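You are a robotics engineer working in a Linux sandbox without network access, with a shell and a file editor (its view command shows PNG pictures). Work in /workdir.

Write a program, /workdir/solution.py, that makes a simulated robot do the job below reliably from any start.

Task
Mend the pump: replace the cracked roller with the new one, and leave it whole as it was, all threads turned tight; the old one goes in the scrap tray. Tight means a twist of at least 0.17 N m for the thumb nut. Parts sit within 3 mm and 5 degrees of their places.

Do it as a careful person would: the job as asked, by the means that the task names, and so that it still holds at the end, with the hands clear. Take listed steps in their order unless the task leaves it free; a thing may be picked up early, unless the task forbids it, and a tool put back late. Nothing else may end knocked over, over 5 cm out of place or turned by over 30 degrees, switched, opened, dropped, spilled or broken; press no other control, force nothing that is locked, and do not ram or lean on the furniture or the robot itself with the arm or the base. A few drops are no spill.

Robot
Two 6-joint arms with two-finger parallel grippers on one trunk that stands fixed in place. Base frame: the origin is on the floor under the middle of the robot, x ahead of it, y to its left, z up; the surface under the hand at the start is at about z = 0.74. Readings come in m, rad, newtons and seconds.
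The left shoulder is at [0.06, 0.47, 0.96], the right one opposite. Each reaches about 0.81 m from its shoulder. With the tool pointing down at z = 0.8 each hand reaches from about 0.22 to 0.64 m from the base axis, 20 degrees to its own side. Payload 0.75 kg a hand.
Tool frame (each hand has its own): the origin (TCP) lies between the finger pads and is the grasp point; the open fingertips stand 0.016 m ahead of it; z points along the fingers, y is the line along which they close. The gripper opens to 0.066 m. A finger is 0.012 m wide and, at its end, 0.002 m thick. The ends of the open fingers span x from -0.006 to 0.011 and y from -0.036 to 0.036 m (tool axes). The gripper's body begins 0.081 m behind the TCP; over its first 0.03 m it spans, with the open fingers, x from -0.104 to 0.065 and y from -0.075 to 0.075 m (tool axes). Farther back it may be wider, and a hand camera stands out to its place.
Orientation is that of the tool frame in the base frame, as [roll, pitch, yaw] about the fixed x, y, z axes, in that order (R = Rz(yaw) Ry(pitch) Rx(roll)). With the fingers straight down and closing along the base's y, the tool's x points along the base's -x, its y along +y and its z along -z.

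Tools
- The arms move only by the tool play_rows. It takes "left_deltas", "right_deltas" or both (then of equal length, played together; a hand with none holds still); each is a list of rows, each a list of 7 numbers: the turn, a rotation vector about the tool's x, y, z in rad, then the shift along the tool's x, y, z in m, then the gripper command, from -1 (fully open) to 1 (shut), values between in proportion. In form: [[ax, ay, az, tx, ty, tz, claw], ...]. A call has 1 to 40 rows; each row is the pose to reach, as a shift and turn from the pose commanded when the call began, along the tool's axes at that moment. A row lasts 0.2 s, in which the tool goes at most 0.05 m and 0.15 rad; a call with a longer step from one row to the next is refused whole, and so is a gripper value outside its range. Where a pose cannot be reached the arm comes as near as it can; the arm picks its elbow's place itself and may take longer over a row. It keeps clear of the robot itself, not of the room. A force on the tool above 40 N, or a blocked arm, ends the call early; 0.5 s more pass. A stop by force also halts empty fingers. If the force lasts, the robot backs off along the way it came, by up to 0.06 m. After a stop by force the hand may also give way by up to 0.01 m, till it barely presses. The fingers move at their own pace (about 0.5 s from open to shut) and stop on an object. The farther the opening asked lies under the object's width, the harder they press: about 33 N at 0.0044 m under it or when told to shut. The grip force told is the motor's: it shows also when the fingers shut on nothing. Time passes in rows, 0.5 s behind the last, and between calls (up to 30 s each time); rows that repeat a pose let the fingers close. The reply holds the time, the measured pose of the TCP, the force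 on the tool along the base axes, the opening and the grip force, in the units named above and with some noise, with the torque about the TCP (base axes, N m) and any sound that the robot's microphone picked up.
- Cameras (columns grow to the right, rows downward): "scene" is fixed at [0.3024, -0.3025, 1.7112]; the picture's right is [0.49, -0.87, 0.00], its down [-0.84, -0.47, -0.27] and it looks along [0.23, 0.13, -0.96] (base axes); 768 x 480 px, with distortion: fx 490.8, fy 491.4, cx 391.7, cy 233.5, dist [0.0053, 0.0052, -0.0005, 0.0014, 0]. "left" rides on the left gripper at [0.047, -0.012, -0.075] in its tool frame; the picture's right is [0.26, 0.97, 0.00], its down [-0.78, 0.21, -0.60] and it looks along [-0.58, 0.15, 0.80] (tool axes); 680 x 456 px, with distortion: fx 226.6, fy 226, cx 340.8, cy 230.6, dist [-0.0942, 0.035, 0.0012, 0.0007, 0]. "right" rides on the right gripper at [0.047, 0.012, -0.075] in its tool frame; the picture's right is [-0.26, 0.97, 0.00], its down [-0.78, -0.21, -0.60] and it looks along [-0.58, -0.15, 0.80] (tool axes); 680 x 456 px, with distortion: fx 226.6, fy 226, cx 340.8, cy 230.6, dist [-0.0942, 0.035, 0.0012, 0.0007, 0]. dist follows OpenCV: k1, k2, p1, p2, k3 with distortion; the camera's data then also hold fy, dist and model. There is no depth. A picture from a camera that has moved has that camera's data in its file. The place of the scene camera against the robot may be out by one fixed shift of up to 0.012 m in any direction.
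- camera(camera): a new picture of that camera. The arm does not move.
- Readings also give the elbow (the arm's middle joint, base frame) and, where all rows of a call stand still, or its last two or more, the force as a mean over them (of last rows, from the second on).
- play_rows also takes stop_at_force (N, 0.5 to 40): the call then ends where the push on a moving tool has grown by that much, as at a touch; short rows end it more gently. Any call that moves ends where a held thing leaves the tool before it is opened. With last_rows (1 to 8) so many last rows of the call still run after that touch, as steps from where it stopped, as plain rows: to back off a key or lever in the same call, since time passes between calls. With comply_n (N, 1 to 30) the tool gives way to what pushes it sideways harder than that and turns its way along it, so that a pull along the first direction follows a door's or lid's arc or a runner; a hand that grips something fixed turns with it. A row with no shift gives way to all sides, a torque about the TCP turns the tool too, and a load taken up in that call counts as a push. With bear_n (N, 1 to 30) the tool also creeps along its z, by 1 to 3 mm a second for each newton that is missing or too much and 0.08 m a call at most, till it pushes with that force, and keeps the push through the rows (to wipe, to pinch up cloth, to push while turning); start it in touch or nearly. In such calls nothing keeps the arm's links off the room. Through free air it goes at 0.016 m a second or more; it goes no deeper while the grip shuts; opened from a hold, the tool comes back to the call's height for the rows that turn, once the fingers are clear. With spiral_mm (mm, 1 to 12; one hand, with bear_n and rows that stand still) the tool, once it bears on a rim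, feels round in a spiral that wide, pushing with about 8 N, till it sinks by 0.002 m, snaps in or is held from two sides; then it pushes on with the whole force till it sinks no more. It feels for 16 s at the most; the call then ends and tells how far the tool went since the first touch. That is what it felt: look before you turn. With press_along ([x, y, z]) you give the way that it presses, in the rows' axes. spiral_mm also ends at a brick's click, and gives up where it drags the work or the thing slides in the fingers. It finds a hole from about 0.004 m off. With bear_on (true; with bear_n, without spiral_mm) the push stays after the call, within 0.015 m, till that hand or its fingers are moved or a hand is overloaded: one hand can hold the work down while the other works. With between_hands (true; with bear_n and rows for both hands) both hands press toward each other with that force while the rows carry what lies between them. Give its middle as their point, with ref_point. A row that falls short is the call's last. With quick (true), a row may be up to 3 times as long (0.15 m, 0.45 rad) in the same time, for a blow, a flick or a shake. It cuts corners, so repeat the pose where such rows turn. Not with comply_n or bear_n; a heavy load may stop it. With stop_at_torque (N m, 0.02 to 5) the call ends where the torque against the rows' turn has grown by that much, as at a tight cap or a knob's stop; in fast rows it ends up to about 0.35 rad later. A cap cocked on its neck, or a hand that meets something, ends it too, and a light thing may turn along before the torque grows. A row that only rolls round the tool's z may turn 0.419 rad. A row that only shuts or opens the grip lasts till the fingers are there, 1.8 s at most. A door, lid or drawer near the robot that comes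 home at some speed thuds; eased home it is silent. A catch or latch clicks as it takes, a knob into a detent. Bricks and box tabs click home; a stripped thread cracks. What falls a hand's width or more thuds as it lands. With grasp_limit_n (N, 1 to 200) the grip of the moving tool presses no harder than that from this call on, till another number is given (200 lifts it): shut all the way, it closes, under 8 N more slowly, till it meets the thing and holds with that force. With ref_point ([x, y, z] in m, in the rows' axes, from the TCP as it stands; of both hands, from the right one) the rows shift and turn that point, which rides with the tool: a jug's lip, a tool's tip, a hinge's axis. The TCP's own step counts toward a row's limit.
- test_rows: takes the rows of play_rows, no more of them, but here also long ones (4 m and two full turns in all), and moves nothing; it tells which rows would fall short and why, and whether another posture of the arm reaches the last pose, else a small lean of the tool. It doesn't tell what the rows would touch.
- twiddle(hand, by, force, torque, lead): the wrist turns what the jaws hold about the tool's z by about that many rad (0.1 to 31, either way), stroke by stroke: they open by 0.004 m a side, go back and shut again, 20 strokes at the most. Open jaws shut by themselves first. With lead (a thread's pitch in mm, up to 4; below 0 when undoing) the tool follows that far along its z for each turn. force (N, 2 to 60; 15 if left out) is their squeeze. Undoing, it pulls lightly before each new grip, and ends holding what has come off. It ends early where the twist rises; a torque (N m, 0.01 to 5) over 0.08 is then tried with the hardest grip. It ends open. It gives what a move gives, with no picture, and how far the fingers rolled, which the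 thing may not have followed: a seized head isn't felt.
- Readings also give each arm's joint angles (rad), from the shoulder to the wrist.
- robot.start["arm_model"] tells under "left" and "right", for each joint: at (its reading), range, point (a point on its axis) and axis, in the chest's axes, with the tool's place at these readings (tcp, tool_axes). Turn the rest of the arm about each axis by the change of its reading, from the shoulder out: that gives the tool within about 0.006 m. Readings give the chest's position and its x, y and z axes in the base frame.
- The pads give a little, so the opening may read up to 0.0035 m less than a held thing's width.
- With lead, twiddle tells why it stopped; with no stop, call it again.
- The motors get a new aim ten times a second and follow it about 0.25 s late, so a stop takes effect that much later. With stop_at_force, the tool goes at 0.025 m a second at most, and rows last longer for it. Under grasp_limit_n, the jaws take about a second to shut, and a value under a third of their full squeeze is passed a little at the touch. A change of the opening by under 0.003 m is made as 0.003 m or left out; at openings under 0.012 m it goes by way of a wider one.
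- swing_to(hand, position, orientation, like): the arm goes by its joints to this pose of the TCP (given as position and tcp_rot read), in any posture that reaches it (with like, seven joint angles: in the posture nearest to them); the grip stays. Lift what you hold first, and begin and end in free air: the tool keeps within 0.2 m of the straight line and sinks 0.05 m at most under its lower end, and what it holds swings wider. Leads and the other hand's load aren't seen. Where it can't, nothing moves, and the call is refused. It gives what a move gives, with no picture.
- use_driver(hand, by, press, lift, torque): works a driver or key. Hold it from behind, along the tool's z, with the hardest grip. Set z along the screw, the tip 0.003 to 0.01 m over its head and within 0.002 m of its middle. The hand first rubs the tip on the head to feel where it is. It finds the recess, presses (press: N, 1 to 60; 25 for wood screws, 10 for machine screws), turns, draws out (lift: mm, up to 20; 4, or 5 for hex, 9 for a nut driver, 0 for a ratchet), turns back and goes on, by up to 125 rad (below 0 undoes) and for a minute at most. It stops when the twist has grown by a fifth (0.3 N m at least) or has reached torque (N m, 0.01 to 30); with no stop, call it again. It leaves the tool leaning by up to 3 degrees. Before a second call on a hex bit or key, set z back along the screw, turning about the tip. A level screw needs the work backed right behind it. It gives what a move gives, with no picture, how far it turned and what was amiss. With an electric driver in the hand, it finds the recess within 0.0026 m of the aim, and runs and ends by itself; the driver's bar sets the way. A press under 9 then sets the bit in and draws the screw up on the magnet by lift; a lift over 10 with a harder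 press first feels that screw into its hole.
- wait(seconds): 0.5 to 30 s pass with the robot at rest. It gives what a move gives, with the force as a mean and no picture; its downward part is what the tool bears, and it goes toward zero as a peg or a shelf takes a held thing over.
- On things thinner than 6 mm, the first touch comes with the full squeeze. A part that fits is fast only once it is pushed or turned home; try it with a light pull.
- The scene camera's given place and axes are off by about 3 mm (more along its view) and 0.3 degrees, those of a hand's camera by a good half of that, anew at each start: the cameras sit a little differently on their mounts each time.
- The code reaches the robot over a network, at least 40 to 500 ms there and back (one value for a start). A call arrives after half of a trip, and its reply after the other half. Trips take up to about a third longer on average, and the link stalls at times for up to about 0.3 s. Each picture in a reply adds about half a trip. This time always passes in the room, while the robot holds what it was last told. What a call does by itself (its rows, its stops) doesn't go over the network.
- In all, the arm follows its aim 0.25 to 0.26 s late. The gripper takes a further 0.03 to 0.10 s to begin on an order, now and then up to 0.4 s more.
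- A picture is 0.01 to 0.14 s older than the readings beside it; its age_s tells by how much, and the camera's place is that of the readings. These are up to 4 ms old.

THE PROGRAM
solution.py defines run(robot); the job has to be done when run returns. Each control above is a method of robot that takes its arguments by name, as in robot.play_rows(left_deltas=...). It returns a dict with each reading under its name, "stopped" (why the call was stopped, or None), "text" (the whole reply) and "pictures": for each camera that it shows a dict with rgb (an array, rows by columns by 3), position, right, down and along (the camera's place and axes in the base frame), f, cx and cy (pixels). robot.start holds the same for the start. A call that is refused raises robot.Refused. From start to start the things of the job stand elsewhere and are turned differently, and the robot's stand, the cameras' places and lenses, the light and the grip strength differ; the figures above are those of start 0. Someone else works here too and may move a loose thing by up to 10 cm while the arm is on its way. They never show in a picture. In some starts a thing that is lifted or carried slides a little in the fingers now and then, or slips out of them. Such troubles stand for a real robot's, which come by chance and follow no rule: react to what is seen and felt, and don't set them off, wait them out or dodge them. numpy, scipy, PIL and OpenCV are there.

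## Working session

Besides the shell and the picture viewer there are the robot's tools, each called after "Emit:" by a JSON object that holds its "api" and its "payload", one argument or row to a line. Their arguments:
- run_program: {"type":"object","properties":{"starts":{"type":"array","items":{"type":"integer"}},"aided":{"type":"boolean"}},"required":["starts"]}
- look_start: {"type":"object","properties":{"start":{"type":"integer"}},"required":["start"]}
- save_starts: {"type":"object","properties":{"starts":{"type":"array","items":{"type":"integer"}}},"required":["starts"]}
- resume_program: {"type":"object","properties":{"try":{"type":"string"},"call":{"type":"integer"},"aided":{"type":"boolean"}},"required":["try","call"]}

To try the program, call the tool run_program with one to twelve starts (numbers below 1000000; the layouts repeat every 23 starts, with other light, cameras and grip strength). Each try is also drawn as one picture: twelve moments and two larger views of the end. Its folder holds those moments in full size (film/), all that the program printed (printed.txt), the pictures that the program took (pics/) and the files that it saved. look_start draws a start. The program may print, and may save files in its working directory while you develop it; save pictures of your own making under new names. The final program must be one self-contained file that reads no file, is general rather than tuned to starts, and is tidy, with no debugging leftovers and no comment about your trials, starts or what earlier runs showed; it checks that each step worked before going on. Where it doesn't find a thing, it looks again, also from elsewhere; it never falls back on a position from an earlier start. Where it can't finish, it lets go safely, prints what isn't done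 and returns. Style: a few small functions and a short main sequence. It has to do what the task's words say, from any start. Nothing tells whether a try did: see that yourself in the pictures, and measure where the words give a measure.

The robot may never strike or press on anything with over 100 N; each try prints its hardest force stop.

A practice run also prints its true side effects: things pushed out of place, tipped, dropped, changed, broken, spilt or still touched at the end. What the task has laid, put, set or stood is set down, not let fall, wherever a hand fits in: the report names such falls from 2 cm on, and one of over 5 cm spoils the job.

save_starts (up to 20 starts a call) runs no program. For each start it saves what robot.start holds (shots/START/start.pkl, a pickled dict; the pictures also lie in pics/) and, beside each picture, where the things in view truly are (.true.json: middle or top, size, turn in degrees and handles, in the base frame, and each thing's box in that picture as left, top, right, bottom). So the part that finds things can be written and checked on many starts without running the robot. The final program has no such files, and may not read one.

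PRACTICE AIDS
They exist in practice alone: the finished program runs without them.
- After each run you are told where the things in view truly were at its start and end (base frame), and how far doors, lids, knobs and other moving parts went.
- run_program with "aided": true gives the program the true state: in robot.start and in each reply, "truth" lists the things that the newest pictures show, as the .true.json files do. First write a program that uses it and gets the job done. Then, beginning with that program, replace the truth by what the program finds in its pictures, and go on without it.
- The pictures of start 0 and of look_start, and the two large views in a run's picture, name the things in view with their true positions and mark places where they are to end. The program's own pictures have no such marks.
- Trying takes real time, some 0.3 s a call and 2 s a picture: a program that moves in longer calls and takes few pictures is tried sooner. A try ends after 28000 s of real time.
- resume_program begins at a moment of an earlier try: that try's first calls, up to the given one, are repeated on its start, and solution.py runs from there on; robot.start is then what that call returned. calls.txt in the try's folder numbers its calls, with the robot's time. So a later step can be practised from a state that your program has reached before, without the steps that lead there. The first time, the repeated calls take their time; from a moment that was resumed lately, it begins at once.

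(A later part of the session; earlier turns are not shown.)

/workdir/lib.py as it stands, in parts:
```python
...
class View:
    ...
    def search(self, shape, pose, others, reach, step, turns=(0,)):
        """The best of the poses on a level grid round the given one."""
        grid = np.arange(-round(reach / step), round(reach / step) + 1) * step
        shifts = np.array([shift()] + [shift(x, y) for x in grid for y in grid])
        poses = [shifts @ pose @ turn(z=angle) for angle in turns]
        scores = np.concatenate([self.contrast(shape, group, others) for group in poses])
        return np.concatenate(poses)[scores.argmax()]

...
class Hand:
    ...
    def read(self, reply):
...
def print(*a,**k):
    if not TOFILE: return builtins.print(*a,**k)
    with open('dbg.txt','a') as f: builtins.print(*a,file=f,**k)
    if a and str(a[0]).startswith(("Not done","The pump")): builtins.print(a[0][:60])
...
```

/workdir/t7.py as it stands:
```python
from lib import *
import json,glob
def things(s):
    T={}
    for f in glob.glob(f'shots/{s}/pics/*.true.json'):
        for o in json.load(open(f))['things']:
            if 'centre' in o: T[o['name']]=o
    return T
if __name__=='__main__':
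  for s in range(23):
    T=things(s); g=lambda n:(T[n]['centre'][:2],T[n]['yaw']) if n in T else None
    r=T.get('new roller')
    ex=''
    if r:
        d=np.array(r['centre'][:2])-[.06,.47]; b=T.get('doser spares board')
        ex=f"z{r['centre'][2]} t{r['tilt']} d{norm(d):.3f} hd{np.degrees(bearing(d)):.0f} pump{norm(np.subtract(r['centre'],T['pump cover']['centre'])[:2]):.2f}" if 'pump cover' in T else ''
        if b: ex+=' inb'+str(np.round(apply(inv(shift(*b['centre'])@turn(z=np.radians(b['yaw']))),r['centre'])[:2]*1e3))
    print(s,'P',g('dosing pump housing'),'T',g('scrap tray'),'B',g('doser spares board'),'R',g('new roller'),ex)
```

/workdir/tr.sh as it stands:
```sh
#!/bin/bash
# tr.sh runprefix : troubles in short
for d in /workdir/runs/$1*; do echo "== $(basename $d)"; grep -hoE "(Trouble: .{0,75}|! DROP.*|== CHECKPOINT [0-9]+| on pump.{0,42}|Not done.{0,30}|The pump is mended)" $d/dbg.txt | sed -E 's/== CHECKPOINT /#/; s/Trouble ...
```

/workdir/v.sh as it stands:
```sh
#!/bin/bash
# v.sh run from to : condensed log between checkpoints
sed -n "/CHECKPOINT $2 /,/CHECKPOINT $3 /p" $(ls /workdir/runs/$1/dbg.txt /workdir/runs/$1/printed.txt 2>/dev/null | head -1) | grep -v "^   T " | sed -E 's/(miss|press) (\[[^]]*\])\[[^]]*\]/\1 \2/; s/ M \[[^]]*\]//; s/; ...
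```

Emit:
{"api": "run_program", "payload": {
  "starts": [2309,2308,2303,2319,2304],
  "aided": true
}}

```text
start 2309: the program ran to its end; ended at 847 s after 404 calls; force stops 0; side effects: none; picture: runs/044_start2309/film.png
truly, at the start (base frame, m): dosing pump housing middle [0.456, -0.087, 0.801], turned -63.0 degrees; pump roller middle [0.454, -0.069, 0.82], turned -63.0 degrees; new roller middle [0.581, 0.268, 0.751], turned -175.0 degrees; roller bridge middle [0.462, -0.084, 0.84], turned -63.0 degrees; pump cover middle [0.462, -0.084, 0.841], turned -63.0 degrees; thumb nut middle [0.434, -0.03, 0.86], turned -63.0 degrees; thumb nut middle [0.49, -0.138, 0.86], turned -63.0 degrees; cracked roller middle [0.47, -0.099, 0.82], turned -63.0 degrees; scrap tray top [0.575, -0.302, 0.744], turned -66.0 degrees; doser spares board middle [0.581, 0.192, 0.75], turned -92.0 degrees; scrap tray middle [0.575, -0.302, 0.752], turned -66.0 degrees
truly, at the end (base frame, m): dosing pump housing middle [0.454, -0.087, 0.801], turned -60.0 degrees; pump roller middle [0.451, -0.069, 0.82], turned -60.0 degrees; new roller middle [0.468, -0.098, 0.82], turned -75.0 degrees; roller bridge middle [0.459, -0.084, 0.84], turned -60.0 degrees; pump cover middle [0.46, -0.083, 0.841], turned -60.0 degrees; cracked roller middle [0.583, -0.303, 0.758], turned -154.0 degrees; scrap tray top [0.575, -0.302, 0.744], turned -66.0 degrees; scrap tray middle [0.575, -0.302, 0.752], turned -66.0 degrees; doser spares board middle [0.581, 0.192, 0.75], turned -92.0 degrees
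The pump is mended.

start 2308: the program ran to its end; ended at 138 s after 63 calls; force stops 0; side effects: none; picture: runs/044_start2308/film.png
truly, at the start (base frame, m): dosing pump housing middle [0.46, -0.059, 0.801], turned -83.0 degrees; pump roller middle [0.464, -0.041, 0.82], turned -83.0 degrees; new roller middle [0.563, 0.263, 0.751], turned -10.0 degrees; roller bridge middle [0.466, -0.058, 0.84], turned -83.0 degrees; pump cover middle [0.466, -0.058, 0.841], turned -83.0 degrees; thumb nut middle [0.458, 0.002, 0.86], turned -83.0 degrees; thumb nut middle [0.473, -0.119, 0.86], turned -83.0 degrees; cracked roller middle [0.468, -0.075, 0.82], turned -83.0 degrees; scrap tray top [0.546, -0.304, 0.744], turned -87.0 degrees; doser spares board middle [0.548, 0.196, 0.75], turned -97.0 degrees; scrap tray middle [0.546, -0.304, 0.752], turned -87.0 degrees
truly, at the end (base frame, m): dosing pump housing middle [0.46, -0.059, 0.801], turned -83.0 degrees; pump roller middle [0.464, -0.041, 0.82], turned -83.0 degrees; new roller middle [0.563, 0.263, 0.751], turned -10.0 degrees; roller bridge middle [0.466, -0.058, 0.84], turned -83.0 degrees; pump cover middle [0.466, -0.058, 0.841], turned -83.0 degrees; thumb nut middle [0.458, 0.002, 0.86], turned -83.0 degrees; thumb nut middle [0.473, -0.119, 0.86], turned -83.0 degrees; cracked roller middle [0.468, -0.075, 0.82], turned -83.0 degrees; scrap tray top [0.546, -0.304, 0.744], turned -87.0 degrees; scrap tray middle [0.546, -0.304, 0.752], turned -87.0 degrees; doser spares board middle [0.548, 0.196, 0.75], turned -97.0 degrees
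Not done: lay the new roller ready; take off the thumb nut;

start 2303: the program ran to its end; ended at 1408 s after 713 calls; force stops 0; side effects: none; picture: runs/044_start2303/film.png
truly, at the start (base frame, m): dosing pump housing middle [0.482, 0.067, 0.801], turned -73.0 degrees; new roller middle [0.614, 0.25, 0.754], turned -167.0 degrees; roller bridge middle [0.487, 0.069, 0.84], turned -73.0 degrees; pump cover middle [0.487, 0.069, 0.841], turned -73.0 degrees; thumb nut middle [0.469, 0.127, 0.86], turned -73.0 degrees; thumb nut middle [0.506, 0.011, 0.86], turned -73.0 degrees; scrap tray top [0.55, -0.223, 0.744], turned -80.0 degrees; scrap tray middle [0.55, -0.223, 0.752], turned -80.0 degrees; doser spares board middle [0.587, 0.339, 0.75], turned -97.0 degrees
truly, at the end (base frame, m): dosing pump housing middle [0.474, 0.064, 0.801], turned -77.0 degrees; pump roller middle [0.476, 0.083, 0.82], turned -78.0 degrees; new roller middle [0.484, 0.049, 0.82], turned 140.0 degrees; roller bridge middle [0.481, 0.067, 0.84], turned -77.0 degrees; pump cover middle [0.479, 0.066, 0.841], turned -77.0 degrees; thumb nut middle [0.467, 0.125, 0.86], turned -86.0 degrees; thumb nut middle [0.493, 0.006, 0.86], turned -49.0 degrees; cracked roller middle [0.556, -0.22, 0.758], turned -105.0 degrees; scrap tray top [0.55, -0.223, 0.744], turned -80.0 degrees; doser spares board middle [0.587, 0.339, 0.75], turned -97.0 degrees; scrap tray middle [0.55, -0.223, 0.752], turned -80.0 degrees
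The pump is mended.

start 2319: the program ran to its end; ended at 1174 s after 485 calls; force stops 1, the hardest at 44 N; side effects: none; picture: runs/044_start2319/film.png
truly, at the start (base frame, m): dosing pump housing middle [0.355, -0.016, 0.801], turned -140.0 degrees; pump roller middle [0.372, -0.01, 0.82], turned -140.0 degrees; new roller middle [0.578, 0.222, 0.762], turned 91.0 degrees; roller bridge middle [0.359, -0.021, 0.84], turned -140.0 degrees; pump cover middle [0.359, -0.021, 0.841], turned -140.0 degrees; thumb nut middle [0.406, 0.018, 0.86], turned -140.0 degrees; thumb nut middle [0.312, -0.06, 0.86], turned -140.0 degrees; cracked roller middle [0.345, -0.032, 0.82], turned -140.0 degrees; scrap tray top [0.549, -0.264, 0.744], turned -88.0 degrees; doser spares board middle [0.53, 0.239, 0.75], turned -78.0 degrees; scrap tray middle [0.549, -0.264, 0.752], turned -88.0 degrees
truly, at the end (base frame, m): dosing pump housing middle [0.354, -0.015, 0.801], turned -138.0 degrees; pump roller middle [0.371, -0.008, 0.82], turned -138.0 degrees; new roller middle [0.345, -0.03, 0.82], turned 64.0 degrees; roller bridge middle [0.358, -0.019, 0.84], turned -138.0 degrees; pump cover middle [0.358, -0.02, 0.841], turned -138.0 degrees; thumb nut middle [0.403, 0.021, 0.86], turned -75.0 degrees; thumb nut middle [0.312, -0.06, 0.86], turned -158.0 degrees; cracked roller middle [0.551, -0.266, 0.758], turned -167.0 degrees; scrap tray top [0.549, -0.264, 0.744], turned -88.0 degrees; scrap tray middle [0.549, -0.264, 0.752], turned -88.0 degrees; doser spares board middle [0.53, 0.239, 0.75], turned -78.0 degrees
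The pump is mended.

start 2304: the program ran to its end; ended at 510 s after 219 calls; force stops 0; side effects: none; picture: runs/044_start2304/film.png
truly, at the start (base frame, m): dosing pump housing middle [0.455, -0.143, 0.801], turned -126.0 degrees; pump roller middle [0.47, -0.132, 0.82], turned -126.0 degrees; new roller middle [0.636, 0.119, 0.751], turned -94.0 degrees; roller bridge middle [0.46, -0.146, 0.84], turned -126.0 degrees; pump cover middle [0.46, -0.146, 0.841], turned -126.0 degrees; thumb nut middle [0.496, -0.097, 0.86], turned -126.0 degrees; thumb nut middle [0.425, -0.196, 0.86], turned -126.0 degrees; cracked roller middle [0.45, -0.16, 0.82], turned -126.0 degrees; scrap tray top [0.629, -0.381, 0.744], turned -110.0 degrees; doser spares board middle [0.568, 0.155, 0.75], turned -93.0 degrees
truly, at the end (base frame, m): dosing pump housing middle [0.455, -0.143, 0.801], turned -126.0 degrees; pump roller middle [0.47, -0.132, 0.82], turned -126.0 degrees; new roller middle [0.669, 0.024, 0.751], turned -76.0 degrees; roller bridge middle [0.46, -0.146, 0.84], turned -126.0 degrees; pump cover middle [0.46, -0.146, 0.841], turned -126.0 degrees; thumb nut middle [0.496, -0.097, 0.86], turned -126.0 degrees; thumb nut middle [0.425, -0.196, 0.86], turned -126.0 degrees; cracked roller middle [0.45, -0.16, 0.82], turned -126.0 degrees; scrap tray top [0.629, -0.381, 0.744], turned -110.0 degrees; scrap tray middle [0.629, -0.381, 0.752], turned -110.0 degrees
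Not done: lay the new roller ready; take off the thumb nut;
```

```bash
cd /workdir && ./tr.sh 044; echo; grep -v "^   T " runs/044_start2308/dbg.txt | sed -E 's/ +/ /g; s/ M \[[^]]*\]//' | cut -c1-170 | head -50; echo; grep -v "^   T " runs/044_start2304/dbg.txt | sed -E 's/ +/ /g; s/ M \[[^]]*\]//' | cut -c1-170 | head -52
```

```text
== 044_start2303
#1 #2 #3 #4 #5 #6 #7 #8 T:the new roller is not where it should be. #9 #10 T:the cover is not in the fingers. #11 #12 T:the thumb nut does not go onto its seat. T:the thumb nut does not go onto its seat. #13 #14 The pump is mended 
== 044_start2304
#1 T:the new roller is not where it should be. T:the new roller is nowhere to be seen. T:the new roller is nowhere to be seen. T:the new roller is nowhere to be seen. T:the new roller is nowhere to be seen. Not done: lay the new roller ready; ta 
== 044_start2308
#1 T:the pump is not where it was. T:the pump is not where it was. T:the pump is not where it was. T:the pump is not where it was. T:the pump is not where it was. Not done: lay the new roller ready; ta 
== 044_start2309
#1 #2 #3 #4 #5 #6 #7 #8 #9 #10 #11 #12 #13 #14 The pump is mended 
== 044_start2319
#1 #2 #3 #4 #5 #6 #7 #8 #9 #10 #11 T:the thumb nut is not where it should be. T:(right hand): F 44  on 0.15 [ 63.6 -0.5 117.2]  on 0.55 [ 1.1 15.8 72.2]  on 0.47 [ 1.2 15.1 72.9]  on 0.39 [-2.5 16.9 95.1] #12 #13 #14 The pump is mended 

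left fingers [-2.1 0.3 4.1][-0. -0. 0.] 0.96
right fingers [ 1.8 0. -1.7][-0. 0. 0.] 1.0
 find pump 4 0.75 [466.5 -58.8 742.6][ 0.1 -0. 97.3]
PUMP [466.8 -59.2 740. ][ 0. 0. -82.7]
 sight [0.2 6.9 1.1][ 0.3 -3.6 4.1] 0.97 chi 7
 sight [-0.5 -0.8 0.1][ 0.1 -0.2 -0. ] 0.91 chi 0
 find scrap tray 1 0.77 [ 548.3 -304.7 741.4][-0. -0. 93.5]
 find spares board 1 0.94 [549.2 198. 742.1][-0. 0. 83.1]
== CHECKPOINT 1 call 15 t 24.4
 sight [ 2.4 -1.7 2.3][3.3 1. 0.5] 0.63 Trouble: the pump is not where it was.
trouble t 33.4 p [436.4 -21.1 929.8] op 0.066 F [-0.2 0.8 0.3] gf 0.1 []
 sight [ 0.3 0.3 -0.3][-0.1 0.2 -0.1] 0.91 chi 0
 sight [-0.4 7.7 2.6][ 1. 0.2 -0.7] 0.65 Trouble: the pump is not where it was.
trouble t 57.4 p [436.4 -22.5 928.7] op 0.066 F [ 10.3 -14. 3.6] gf 0.1 []
 sight [-0.6 -0.6 -0. ][ 0.3 -0.4 0.2] 0.87 chi 0
 sight [ 2.6 -1.2 2.3][3.1 0.8 0.3] 0.64 Trouble: the pump is not where it was.
trouble t 81.5 p [436.5 -21.8 931.5] op 0.066 F [-10.3 15.4 -6.1] gf 0.1 []
 sight [-0.1 0.5 -0.3][-0.1 0. -0.1] 0.9 chi 0
 sight [ 2.6 -1.9 2.4][3.7 1.1 0.5] 0.61 Trouble: the pump is not where it was.
trouble t 105.7 p [436.2 -21.5 929. ] op 0.066 F [ 6.9 -8.6 0.7] gf 0.1 []
 sight [ 0.1 -0.4 -0.1][ 0.2 -0.3 0.1] 0.88 chi 0
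 sight [ 2.1 -1.2 2. ][3.2 0.8 0.4] 0.64 Trouble: the pump is not where it was.
trouble t 129.9 p [437. -21.8 931.7] op 0.066 F [-0.4 2.7 -1.5] gf 0.1 []
Not done: lay the new roller ready; take off the thumb nut; take off the thumb nut; take off the cover; take off the bridge; tell which roller is cracked; put it in the s

left fingers [-0.9 0.2 1.9][-0. -0. 0.] 0.91
right fingers [-0.7 0. -0.3][ 0. 0. -0.] 1.0
 find pump 4 0.88 [ 466.9 -137.7 742.4][-0. -0.1 54.3]
PUMP [ 466.7 -137.7 740. ][ 0. 0. 54.3]
 sight [ 6.1 11. -0.1][ 0. -1.4 2. ] 0.97 chi 1
 sight [ 0.3 0.2 -0.1][-0.1 0.2 0. ] 0.96 chi 0
 find scrap tray 1 1.0 [ 638. -372.5 742.5][ 0. -0. 69.9]
 find spares board 1 0.94 [574.1 166. 741.7][ -0. 0.1 176.8]
== CHECKPOINT 1 call 15 t 23.3
 sight [5.4 8. 0.8][-0.2 0.2 2.2] 0.97 chi 1
 find new roller 1 0.87 [625.6 129.5 750.7][70.8 66.9 66.9]
 find new roller 2 0.95 [626. 130.5 750.9][71. 66.5 66.5]
 measure new roller [0. 0.3 0. ][ 0. -0. 0.1] 0.09
Trouble: the new roller is not where it should be.
trouble t 47.3 p [637.4 130.7 771.8] op 0.0359 F [-15.5 9.4 0.2] gf 0.2 []
 sight [0.2 0.4 0.2][ 0. 0. -0.] 0.96 chi 0
 find new roller 0 0 0
 find new roller 0 0 0
 find new roller 1 0.0 0.0
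 find new roller 0 0 0
 find new roller 0 0 0
 find new roller 0 0 0
 find new roller 0 0 0
 find new roller 0 0 0
 find new roller 0 0 0
 find new roller 0 0 0
 find new roller 0 0 0
 find new roller 0 0 0
 find new roller 1 0.0 0.0
 find new roller 0 0 0
 find new roller 0 0 0
 find new roller 0 0 0
 find new roller 0 0 0
Trouble: the new roller is nowhere to be seen.
trouble t 166.2 p [ 250.5 -254.4 934.3] op 0.0659 F [1.6 1.2 1.9] gf 0.1 []
 sight [-0.2 -0.2 0.2][0. 0. 0.] 0.96 chi 0
 find new roller 0 0 0
 find new roller 0 0 0
 find new roller 1 0.0 0.0
 find new roller 0 0 0
 find new roller 0 0 0
 find new roller 0 0 0
 find new roller 0 0 0
 find new roller 0 0 0
 find new roller 0 0 0
 find new roller 0 0 0
 find new roller 0 0 0
 find new roller 0 0 0
 find new roller 1 0.0 0.0
 find new roller 0 0 0
 find new roller 0 0 0
 find new roller 0 0 0
```

```bash
cd /workdir && ls runs/044_start2308/*.jpg | tr '\n' ' '; ls runs/044_start2304/*.jpg | head -28 | sed 's/.*\///' | tr '\n' ' '; ls -la runs/044*/log.pkl; cp -r runs/044_start2308/pics keep/q2308; cp -r runs/044_start2304/pics keep/q2304; cat mont.py; python mont.py 2 runs/044_start2308/d006_* runs/044_start2304/d009_* runs/044_start2304/d011_* runs/044_start2304/d016_*; python -c "
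import cv2; im=cv2.imread('v/m.png'); print(im.shape); cv2.imwrite('v/n.png',cv2.resize(im,(1500,int(1500*im.shape[0]/im.shape[1])),interpolation=cv2.INTER_AREA))"
```

```text
runs/044_start2308/d001_fingers.jpg runs/044_start2308/d002_fingers.jpg runs/044_start2308/d003_find.jpg runs/044_start2308/d004_find.jpg runs/044_start2308/d005_find.jpg runs/044_start2308/d006_sight.jpg runs/044_start2308/d007_sight.jpg runs/044_start2308/d008_sight.jpg runs/044_start2308/d009_sight.jpg runs/044_start2308/d010_sight.jpg runs/044_start2308/d011_sight.jpg runs/044_start2308/d012_sight.jpg d001_fingers.jpg d002_fingers.jpg d003_find.jpg d004_find.jpg d005_find.jpg d006_find.jpg d007_find.jpg d008_new.jpg d009_find.jpg d010_find.jpg d011_find.jpg d012_find.jpg d013_find.jpg d014_find.jpg d015_find.jpg d016_find.jpg d017_find.jpg d018_find.jpg d019_find.jpg d020_find.jpg d021_find.jpg d022_find.jpg d023_find.jpg d024_find.jpg d025_find.jpg d026_find.jpg d027_find.jpg d028_find.jpg -rw-r--r-- 1 agent agent 165401108 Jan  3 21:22 runs/044_start2303/log.pkl
-rw-r--r-- 1 agent agent  71775734 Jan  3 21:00 runs/044_start2304/log.pkl
-rw-r--r-- 1 agent agent   3388220 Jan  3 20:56 runs/044_start2308/log.pkl
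-rw-r--r-- 1 agent agent 101761502 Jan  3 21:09 runs/044_start2309/log.pkl
-rw-r--r-- 1 agent agent 123517485 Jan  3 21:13 runs/044_start2319/log.pkl
import sys,cv2,numpy as np
def montage(ims,cols,out,labels=None):
    h=max(i.shape[0] for i in ims); w=max(i.shape[1] for i in ims)
    rows=(len(ims)+cols-1)//cols
    M=np.zeros((rows*h,cols*w,3),np.uint8)
    for k,i in enumerate(ims):
        i=i.copy()
        if labels: cv2.putText(i,str(labels[k]),(3,14),0,0.5,(0,255,255),1)
        M[k//cols*h:k//cols*h+i.shape[0],k%cols*w:k%cols*w+i.shape[1]]=i
    cv2.imwrite(out,M)
if __name__=='__main__':
    montage([cv2.imread(f) for f in sys.argv[2:]],int(sys.argv[1]),'v/m.png',[f.split('/')[-1] for f in sys.argv[2:]])
(1824, 2720, 3)
```

View /workdir/v/n.png

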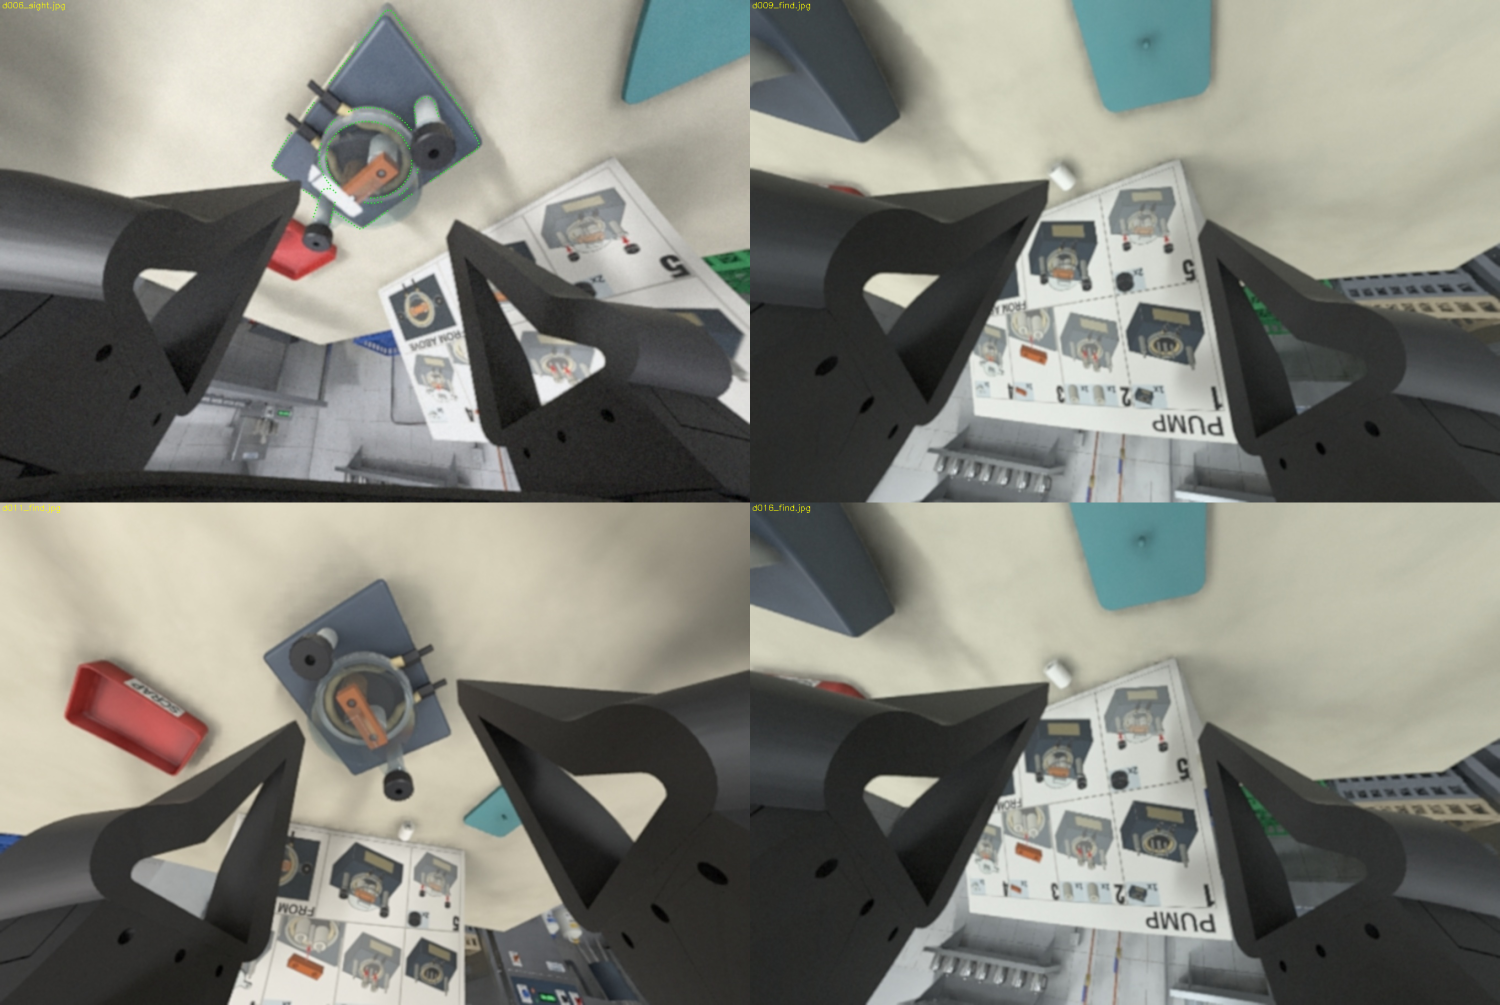

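```bash
cd /workdir && cat > t40.py <<'E'
import re,glob,sys,numpy as np
num=lambda s:np.array(s.replace(',',' ').split(),float)
rr=lambda p:min(np.hypot(p[0]-60,p[1]-470),np.hypot(p[0]-60,p[1]+470))
n=0
for d in sorted(sum((glob.glob(f'runs/{a}*/dbg.txt')+glob.glob(f'runs/{a}*/printed.txt') for a in sys.argv[1:]),[])):
    t=open(d).read()
    if 'CHECKPOINT 1 ' not in t: continue
    n+=1
    for m in re.finditer(r'Trouble: the ([a-z ]+) is not where it should be',t):
        name=m.group(1); pat=r' find '+name+r' \d+ (0\.[7-9]\d*|1\.0) \[([^]]*)\]'
        a=re.findall(pat,t[:m.start()]); b=re.findall(pat,t[m.end():]); ck=re.findall(r'CHECKPOINT (\d+)',t[:m.start()]); tt=re.search(r'trouble t ([\d.]+)',t[m.end():])
        if a and b:
            a,b=num(a[-1][1]),num(b[0][1]); print(d.split('/')[1],name,'ck',ck[-1:],'t',tt and tt.group(1),a[:2].round(),'->',b[:2].round(),'d',(b-a)[:2].round(),round(np.hypot(*(b-a)[:2])),'r',round(rr(a)),round(rr(b)))
        else: print(d.split('/')[1],name,ck[-1:],'?')
print(n)
E
python t40.py 03 04; python t7.py | sed -E 's/ P .* R / /' | cut -c1-110
```

```text
031_start0 thumb nut ['2'] ?
032_start0 thumb nut ck ['11'] t 809.9 [ 338. -276.] -> [ 274. -296.] d [-64. -19.] 66 r 338 276
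032_start1 thumb nut ck ['11'] t 634.0 [335. 279.] -> [261. 236.] d [-74. -44.] 86 r 335 309
036_start130 new roller ck ['8'] t 390.4 [588. 188.] -> [564. 284.] d [-25.  96.] 99 r 599 537
037_start231 thumb nut ck ['11'] t 674.4 [372. 238.] -> [426. 297.] d [53. 59.] 79 r 389 404
037_start232 thumb nut ['2'] ?
037_start242 thumb nut ck ['11'] t 1314.7 [ 346. -266.] -> [ 292. -209.] d [-53.  57.] 78 r 351 349
040_start321 bridge ck ['9'] t 1306.4 [ 691. -138.] -> [ 691. -137.] d [0. 1.] 1 r 713 714
040_start321 bridge ck ['9'] t 1415.9 [ 686. -135.] -> [ 682. -134.] d [-4.  1.] 4 r 710 707
040_start321 bridge ['9'] ?
040_start322 thumb nut ck ['12'] t 1420.3 [725. -69.] -> [729.   9.] d [ 4. 78.] 78 r 777 813
040_start322 thumb nut ['12'] ?
040_start323 thumb nut ['3'] ?
040_start326 new roller ck ['1'] t 77.5 [633. 117.] -> [313.  82.] d [-321.  -35.] 323 r 673 463
041_start324 thumb nut ['2'] ?
044_start2303 new roller ck ['8'] t 517.3 [600. 244.] -> [594. 177.] d [ -6. -67.] 67 r 586 609
044_start2304 new roller ['1'] ?
044_start2319 thumb nut ck ['11'] t 647.0 [366. 246.] -> [321. 222.] d [-45. -24.] 51 r 379 360
59
0 ([0.587, 0.146], 110.0) z0.762 t0 d0.619 hd-32 pump0.29 inb[ 4. 41.]
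1 ([0.603, 0.219], 87.0) z0.751 t90 d0.598 hd-25 pump0.24 inb[25. 72.]
2 ([0.471, 0.215], -119.0) z0.751 t90 d0.484 hd-32 pump0.32 inb[-51. -70.]
3 ([0.615, 0.249], -167.0) z0.754 t0 d0.597 hd-22 pump0.22 inb[86. 39.]
4 ([0.636, 0.119], -94.0) z0.751 t90 d0.675 hd-31 pump0.32 inb[32. 70.]
5 ([0.585, 0.178], 48.0) z0.762 t0 d0.601 hd-29 pump0.28 inb[-20.  41.]
6 ([0.537, 0.207], 11.0) z0.751 t90 d0.545 hd-29 pump0.29 inb[-79. -45.]
7 ([0.56, 0.306], -108.0) z0.751 t90 d0.526 hd-18 pump0.25 inb[-16. -69.]
8 ([0.564, 0.263], -10.0) z0.751 t90 d0.545 hd-22 pump0.34 inb[-68.   7.]
9 ([0.581, 0.268], -175.0) z0.751 t90 d0.559 hd-21 pump0.37 inb[-76.  -3.]
10 ([0.553, 0.267], 52.0) z0.762 t0 d0.533 hd-22 pump0.26 inb[-46.  40.]
11 ([0.589, 0.212], -156.0) z0.751 t90 d0.589 hd-26 pump0.32 inb[-78.  -6.]
12 ([0.474, 0.146], -66.0) z0.762 t0 d0.526 hd-38 pump0.26 inb[ 12. -42.]
13 ([0.496, 0.188], -161.0) z0.762 t0 d0.519 hd-33 pump0.25 inb[ 22. -30.]
14 ([0.597, 0.102], -97.0) z0.751 t90 d0.651 hd-34 pump0.22 inb[31. 78.]
15 ([0.586, 0.195], -149.0) z0.754 t0 d0.594 hd-28 pump0.25 inb[65. 72.]
16 ([0.557, 0.16], -76.0) z0.762 t0 d0.586 hd-32 pump0.26 inb[47. 31.]
17 ([0.561, 0.197], 9.0) z0.762 t0 d0.571 hd-29 pump0.30 inb[-34.   8.]
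18 ([0.583, 0.129], 14.0) z0.762 t0 d0.624 hd-33 pump0.26 inb[38. 36.]
19 ([0.578, 0.222], 91.0) z0.762 t0 d0.574 hd-26 pump0.33 inb[27. 43.]
20 ([0.545, 0.249], 59.0) z0.762 t0 d0.533 hd-24 pump0.30 inb[-24.  20.]
21 ([0.523, 0.142], -27.0) z0.754 t0 d0.567 hd-35 pump0.23 inb[ 82. -42.]
22 ([0.542, 0.209], 169.0) z0.754 t0 d0.548 hd-28 pump0.31 inb[-75.  34.]
```

```bash
cd /workdir && ./v.sh 044_start2303 10 11 | cut -c1-200 | head -14; ./v.sh 044_start2303 12 13 | grep -v "^\[\|^stroke" | cut -c1-150 | head -64
```

```text
== CHECKPOINT 10 call 291 t 614.4
 find cover 2 0.94 [384.3 398.1 739. ][0. 0. 174.7]
 measure cover [-0.6 0.7 1.4][-0.2 0.4 0.2] 0.88 [-2. 2.3 -26.2] [0.9 -1.1 -0.2] [0.8 0.4 0.1]
gripped t 631.8 p [383.5 398.6 782.5] op 0.0115 F [1.4 -0.6 0.2] gf 33.3
 risen 0.0326 t 634.3 p [385. 398.3 815.1] op 0.0 F [2.6 1.4 2.1] gf 26.0 ['stopped in row 8 (left hand): the held thing left the tool']
Trouble: the cover is not in the fingers.
trouble t 634.3 p [385. 398.3 815.1] op 0.0 F [2.6 1.4 2.1] gf 26.0 ['stopped in row 8 (left hand): the held thing left the tool']
 sight [-0. -0. 1.4][0.2 -0.2 0. ] 0.96 chi 4
 find cover 2 0.96 [385.6 409.8 739.7][-0. 0. 176.2]
 measure cover [-0.5 0.5 1.4][-0.3 0.3 0.2] 0.9 [-4. 2. -24.9] [1.8 0.9 1.1] [0.3 -0.6 0.9]
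gripped t 664.5 p [385.5 410.8 782.4] op 0.0115 F [0.2 -1. 0.6] gf 33.0
 risen 0.0283 t 666.8 p [384.3 411.2 810.7] op 0.0112 F [8.9 -1.2 -2.8] gf 33.0
 measure cover [0.1 2.6 0.3][3. -0.3 0.2] 0.97

== CHECKPOINT 12 call 483 t 991.3
 find thumb nut 1 1.0 [340.8 263.3 738.8][-0. -0. 2.5]
 measure thumb nut [-0.3 1.6 1.9][-0. 0.1 0. ] 1.0 [-1.4 2.5 -25.7] [-0.7 0.9 -0.3] [-0.3 0.8 -0.3]
gripped t 1006.6 p [340. 264.8 748.9] op 0.0238 F [3.2 -1.8 0.6] gf 33.0
 risen 0.0239 t 1008.7 p [341.9 264.1 772.8] op 0.0238 F [5.6 -2.6 -0.1] gf 32.6
 measure thumb nut [-1.3 0.2 0.9][0. 0. 0.1] 1.0
 sight [1.5 -2.9 3.1][2.3 0.3 -0.1] 0.86 chi 43
 measure thumb nut [-0.1 0.1 0.2][0. 0. 0.] 0.96 [-0.2 0.1 0.8]
 press [-0.2 0.2 -10.2] [2. -1.6 -0.9]
 press [0.5 -0.9 -2.6] [4.1 -3.9 3.8]
 press [0.5 -0.8 -2.5] [0. -0.4 6.1]
 sight [0.4 -3.8 2.4][3. 0.2 -0.1] 0.85 chi 57
 measure thumb nut [-0.1 0. 0.1][0.1 0.1 0. ] 0.89
 sight [3.2 -3.6 1.2][1.6 0.1 -1.4] 0.84 chi 33
 measure thumb nut [-0. 0. 0.1][0. -0. 0.1] 0.93 [-0.6 1.5 0. ] [1.8 -1.4 1.2] [0.8 -0.8 1. ] [0.8 -0.7 1. ] [0.5 -0.7 3.3] [0.7 0.4 -0.3]
 press [1. 0.1 -11.2] [2.3 -2.4 0. ]
 press [0.2 -0. -4.3] [-12. 8.8 -0.9]
 press [0.1 0. -4.2] [-8.7 6.5 5. ]
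 sight [0.8 -4.5 1.7][2.6 0.3 -0.7] 0.81 chi 34
 measure thumb nut [-0.2 0. 0.2][0.1 0.1 0.1] 0.92 [0.9 -0.1 1.6] [0.9 -0.3 1.9] [0.8 -0.3 1.9] [0.5 -0. 1.4] [0.5 -0. 1.4]
 press [0.4 0.8 -9.6] [-10.2 7.1 -3.7]
 press [0.3 0.4 -4.6] [-1.5 -0.3 6.5]
 press [0.3 0.3 -4.6] [9.1 -8.1 10.1]
 sight [0.6 -4. 1.7][2.1 0.3 -0.2] 0.79 chi 26
 measure thumb nut [-0.1 0.1 0. ][0.1 0.1 0.1] 0.92 [0.7 -0.2 -0.6] [-0.8 1.3 -2.5] [0.3 -0.2 0.8]
 press [-0.3 -0.9 -10.2] [9.9 -8.1 1.5]
 press [0.1 1.2 -5. ] [-6.2 4.3 5.3]
 press [0.1 1.3 -5. ] [-2.9 0.4 6.4]
 sight [1.5 -4.3 1.2][2.1 0.2 -0.6] 0.77 chi 24
 measure thumb nut [-0.1 0.2 0.1][0.1 0.1 0.1] 0.96 [0.4 1.4 0.7] [0.1 -0.1 1. ]
 press [1.1 0.1 -10. ] [13.1 -10.4 2.7]
 press [0.3 1. -5.5] [-17.4 12.4 -0.4]
 press [0.3 1. -5.4] [-3.6 1.1 5.1]
 sight [1. -4. 1.4][2.5 0.4 -0.2] 0.76 chi 29
 measure thumb nut [-0. -0.1 0.2][0.1 0.1 0. ] 0.92 [-1.2 0.9 -0.9] [1.3 -0.5 0.8] [0.3 0.2 0.5]
 press [-0.7 0.9 -10.5] [5.7 -5.4 1.9]
 press [0.2 1.5 -5.8] [-14.2 8.1 -0.9]
 press [-0. 1.6 -5.7] [-1.2 -0.4 6.6]
 sight [3.9 -4.6 -3.8][2. 2.6 -0.2] 0.68 chi 29
 measure thumb nut [0.1 0. -0.2][0. 0.1 0. ] 0.87 [-0.1 1.3 0.1] [-0.1 1.3 0.1] [-0. 1.2 0.2] [-0. 1.2 0.2] [0.4 0.8 -0.3] [0.5 0.9 -0.4]
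 press [0.7 -0.3 -11.4] [10.1 -9.5 1.1]
 press [-0.1 2.3 -5.4] [-4.5 0.5 0.8]
 press [-0.3 2.2 -5.4] [-15.3 8. 0. ]
 sight [4.8 -4.1 -3.9][2.1 3.2 -0.5] 0.69 chi 39
 measure thumb nut [0.1 0. -0.1][0.1 0. -0.1] 0.87 [0. -0.4 0.2]
 press [0.6 0.8 -10.8] [4. -3. -1.]
 press [-0.7 3.2 -4.7] [-5.6 2.3 2.3]
 press [-0.7 3.2 -4.7] [6.3 -7.6 4. ]
Trouble: the thumb nut does not go onto its seat.
trouble t 1113.9 p [469.3 110.1 883.5] op 0.0238 F [-2.6 1.9 -1.8] gf 33.1
 measure thumb nut [-0.6 0.6 0.3][3.4 3.3 0.3] 1.0
down t 1128.2 p [364.8 255.8 751.5] op 0.0238 F [-1.6 1.4 16.4] gf 33.1
 measure thumb nut [-0.4 1.5 0. ][0.1 0. 0. ] 0.95
 sight [-1.5 1.8 -2.3][-3.5 -0.8 -0.1] 0.95 chi 108
PUMP [479. 60.1 740. ][0. 0. -75.9]
 find thumb nut 1 1.0 [360.4 268.7 741.8][0. 0. 53.3]
 measure thumb nut [1.6 -10.5 2.8][2.8 2.4 -0.4] 1.0 [-0.1 -8.5 -25.3] [1.5 -0.8 0.1] [1.6 -0.6 0.1] [-0. -0.5 -0. ]
gripped t 1154.7 p [362.7 257.7 752.6] op 0.0238 F [4.4 -3.4 0.9] gf 32.6
 risen 0.0184 t 1156.8 p [361.1 258.9 771. ] op 0.0238 F [7. -3.1 -3.2] gf 33.1
 measure thumb nut [1.3 -0.5 0.6][0. 0.2 0. ] 1.0
 sight [-1.5 13.4 -2.4][-3.8 -1.3 0.9] 0.96 chi 134
PUMP [476.2 56. 740. ][0. 0. -76.7]
 measure thumb nut [-0. -0. 0.][-0. 0.1 -0. ] 1.0 [-0.1 -0.1 1. ]
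```

```bash
cd /workdir && ./v.sh 044_start2319 11 12 | grep -v "^\[\|^stroke" | cut -c1-190 | head -42; grep "^   T " runs/044_start2319/dbg.txt | tr ';' '\n' | grep -i "nut\|housing"
```

```text
== CHECKPOINT 11 call 256 t 630.8
 find thumb nut 1 1.0 [365.9 246.5 738.4][-0. -0. 157.8]
 measure thumb nut [-0. -0. 0.][-0. 0. -0.] 0.0
Trouble: the thumb nut is not where it should be.
trouble t 647.0 p [366.4 246.9 771.1] op 0.0388 F [1.4 -1.3 -0.7] gf 0.1
 sight [0.4 0.4 0.1][0.2 -0.1 -0. ] 0.97 chi 1
 find thumb nut 1 1.0 [321.3 222. 738.4][-0. 0. 98.2]
 measure thumb nut [-0.4 0.4 2.1][0. 0.1 -0. ] 1.0 [-2. 2.1 -24.8] [0.7 -1.1 1.2] [0.1 0.3 0.9]
gripped t 686.1 p [320.4 221.7 747.6] op 0.0234 F [-1.3 0.2 -1.2] gf 33.6
 risen 0.0186 t 688.4 p [319.9 222.7 766.2] op 0.0234 F [1.1 -2.8 -4.4] gf 33.1
 measure thumb nut [-0.8 -0.2 1.3][0. 0.1 0.1] 1.0
 measure thumb nut [-0.1 0.1 0.2][0. 0.1 0. ] 1.0
down t 698.9 p [292.7 44.3 755.4] op 0.0234 F [-2.2 3.9 15.9] gf 32.5
 measure thumb nut [3.1 -5. -7.9][0.7 0.9 0.1] 1.0
 find thumb nut 0 0 0
 find thumb nut 1 0.0 0.0
 find thumb nut 1 1.0 [296.6 38. 738.5][-0. -0. 77.6]
 measure thumb nut [0.1 0.3 1.8][-0. 0. 0.] 0.99 [-3.8 -4.1 -37. ]
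Trouble: stopped in row 8 (right hand): the force on the tool passed its limit at 44 N (the readings are from after the stop).
trouble t 739.2 p [300.8 43.5 786.5] op 0.0388 F [1.2 3.2 5.3] gf 0.1 ['stops so far: 1, the hardest at 44 N', 'stopped in row 8 (right hand): the force on the tool passed its limit at 44 N 
 sight [0.3 -0. -0.2][0.2 -0.1 0.1] 0.96 chi 0
 sight [0.1 -0.4 -0.1][0.2 -0. 0. ] 0.97 chi 0
 sight [-0. -0.4 -0.1][0.1 -0. -0. ] 0.97 chi 0
 sight [-0.4 -0.1 0.2][-0.1 -0. -0.1] 0.96 chi 0
 on pump thumb nut 0.15 [63.6 -0.5 117.2][-0.1 -0.3 0.4]
 on pump thumb nut 0.55 [1.1 15.8 72.2][-85.8 2.6 -3.3]
 on pump thumb nut 0.47 [1.2 15.1 72.9][-88.8 1.7 -2.1]
 on pump thumb nut 0.39 [-2.5 16.9 95.1][2.5 135.4 117.4]
 find thumb nut 0 0 0
 find thumb nut 0 0 0
 find thumb nut 1 1.0 [297. 37.8 738.9][0. -0. 10.3]
 measure thumb nut [-0.5 0.9 1.2][0. -0. 0.] 1.0 [-0.4 0. -25.6] [-0.4 -0. 0.5]
gripped t 815.4 p [297. 38.6 750.1] op 0.0234 F [-1.6 -2.4 -0.3] gf 33.4 ['stops so far: 1, the hardest at 44 N']
 risen 0.0175 t 817.8 p [295.6 37. 767.5] op 0.0234 F [0.6 2.4 -2.1] gf 32.9 ['stops so far: 1, the hardest at 44 N']
 measure thumb nut [-0.4 0.6 1. ][-0. -0. 0.] 0.89
 measure thumb nut [0.1 -0. -0.1][-0. 0.1 0.1] 1.0
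down t 829.2 p [415.6 -226.4 750.8] op 0.0234 F [3.4 3.6 3.2] gf 32.7 ['stops so far: 1, the hardest at 44 N']
 measure thumb nut [0.3 -0.1 -0.4][0. 0.1 0.1] 1.0
 find thumb nut 1 1.0 [416.2 -225.8 738.6][-0. -0. 83.9]
 measure thumb nut [-0.8 -0.4 2.5][-0. 0.1 -0.1] 1.0 [-2.2 -2.9 -24.1] [1.1 0.5 1.1] [0.3 0.2 1.1]
gripped t 851.4 p [415.7 -226.8 749.4] op 0.0234 F [5.4 1.4 -0.2] gf 32.7 ['stops so far: 1, the hardest at 44 N']
   T dosing pump housing [0.355, -0.016, 0.801] -140.0 0
   T thumb nut [0.309, 0.228, 0.749] -113.0 0
   T thumb nut [0.353, -0.272, 0.749] -170.0 0
   T dosing pump housing [0.355, -0.016, 0.801] -140.0 0
   T thumb nut [0.289, 0.044, 0.749] -130.0 0
   T thumb nut [0.353, -0.272, 0.749] -170.0 0
```

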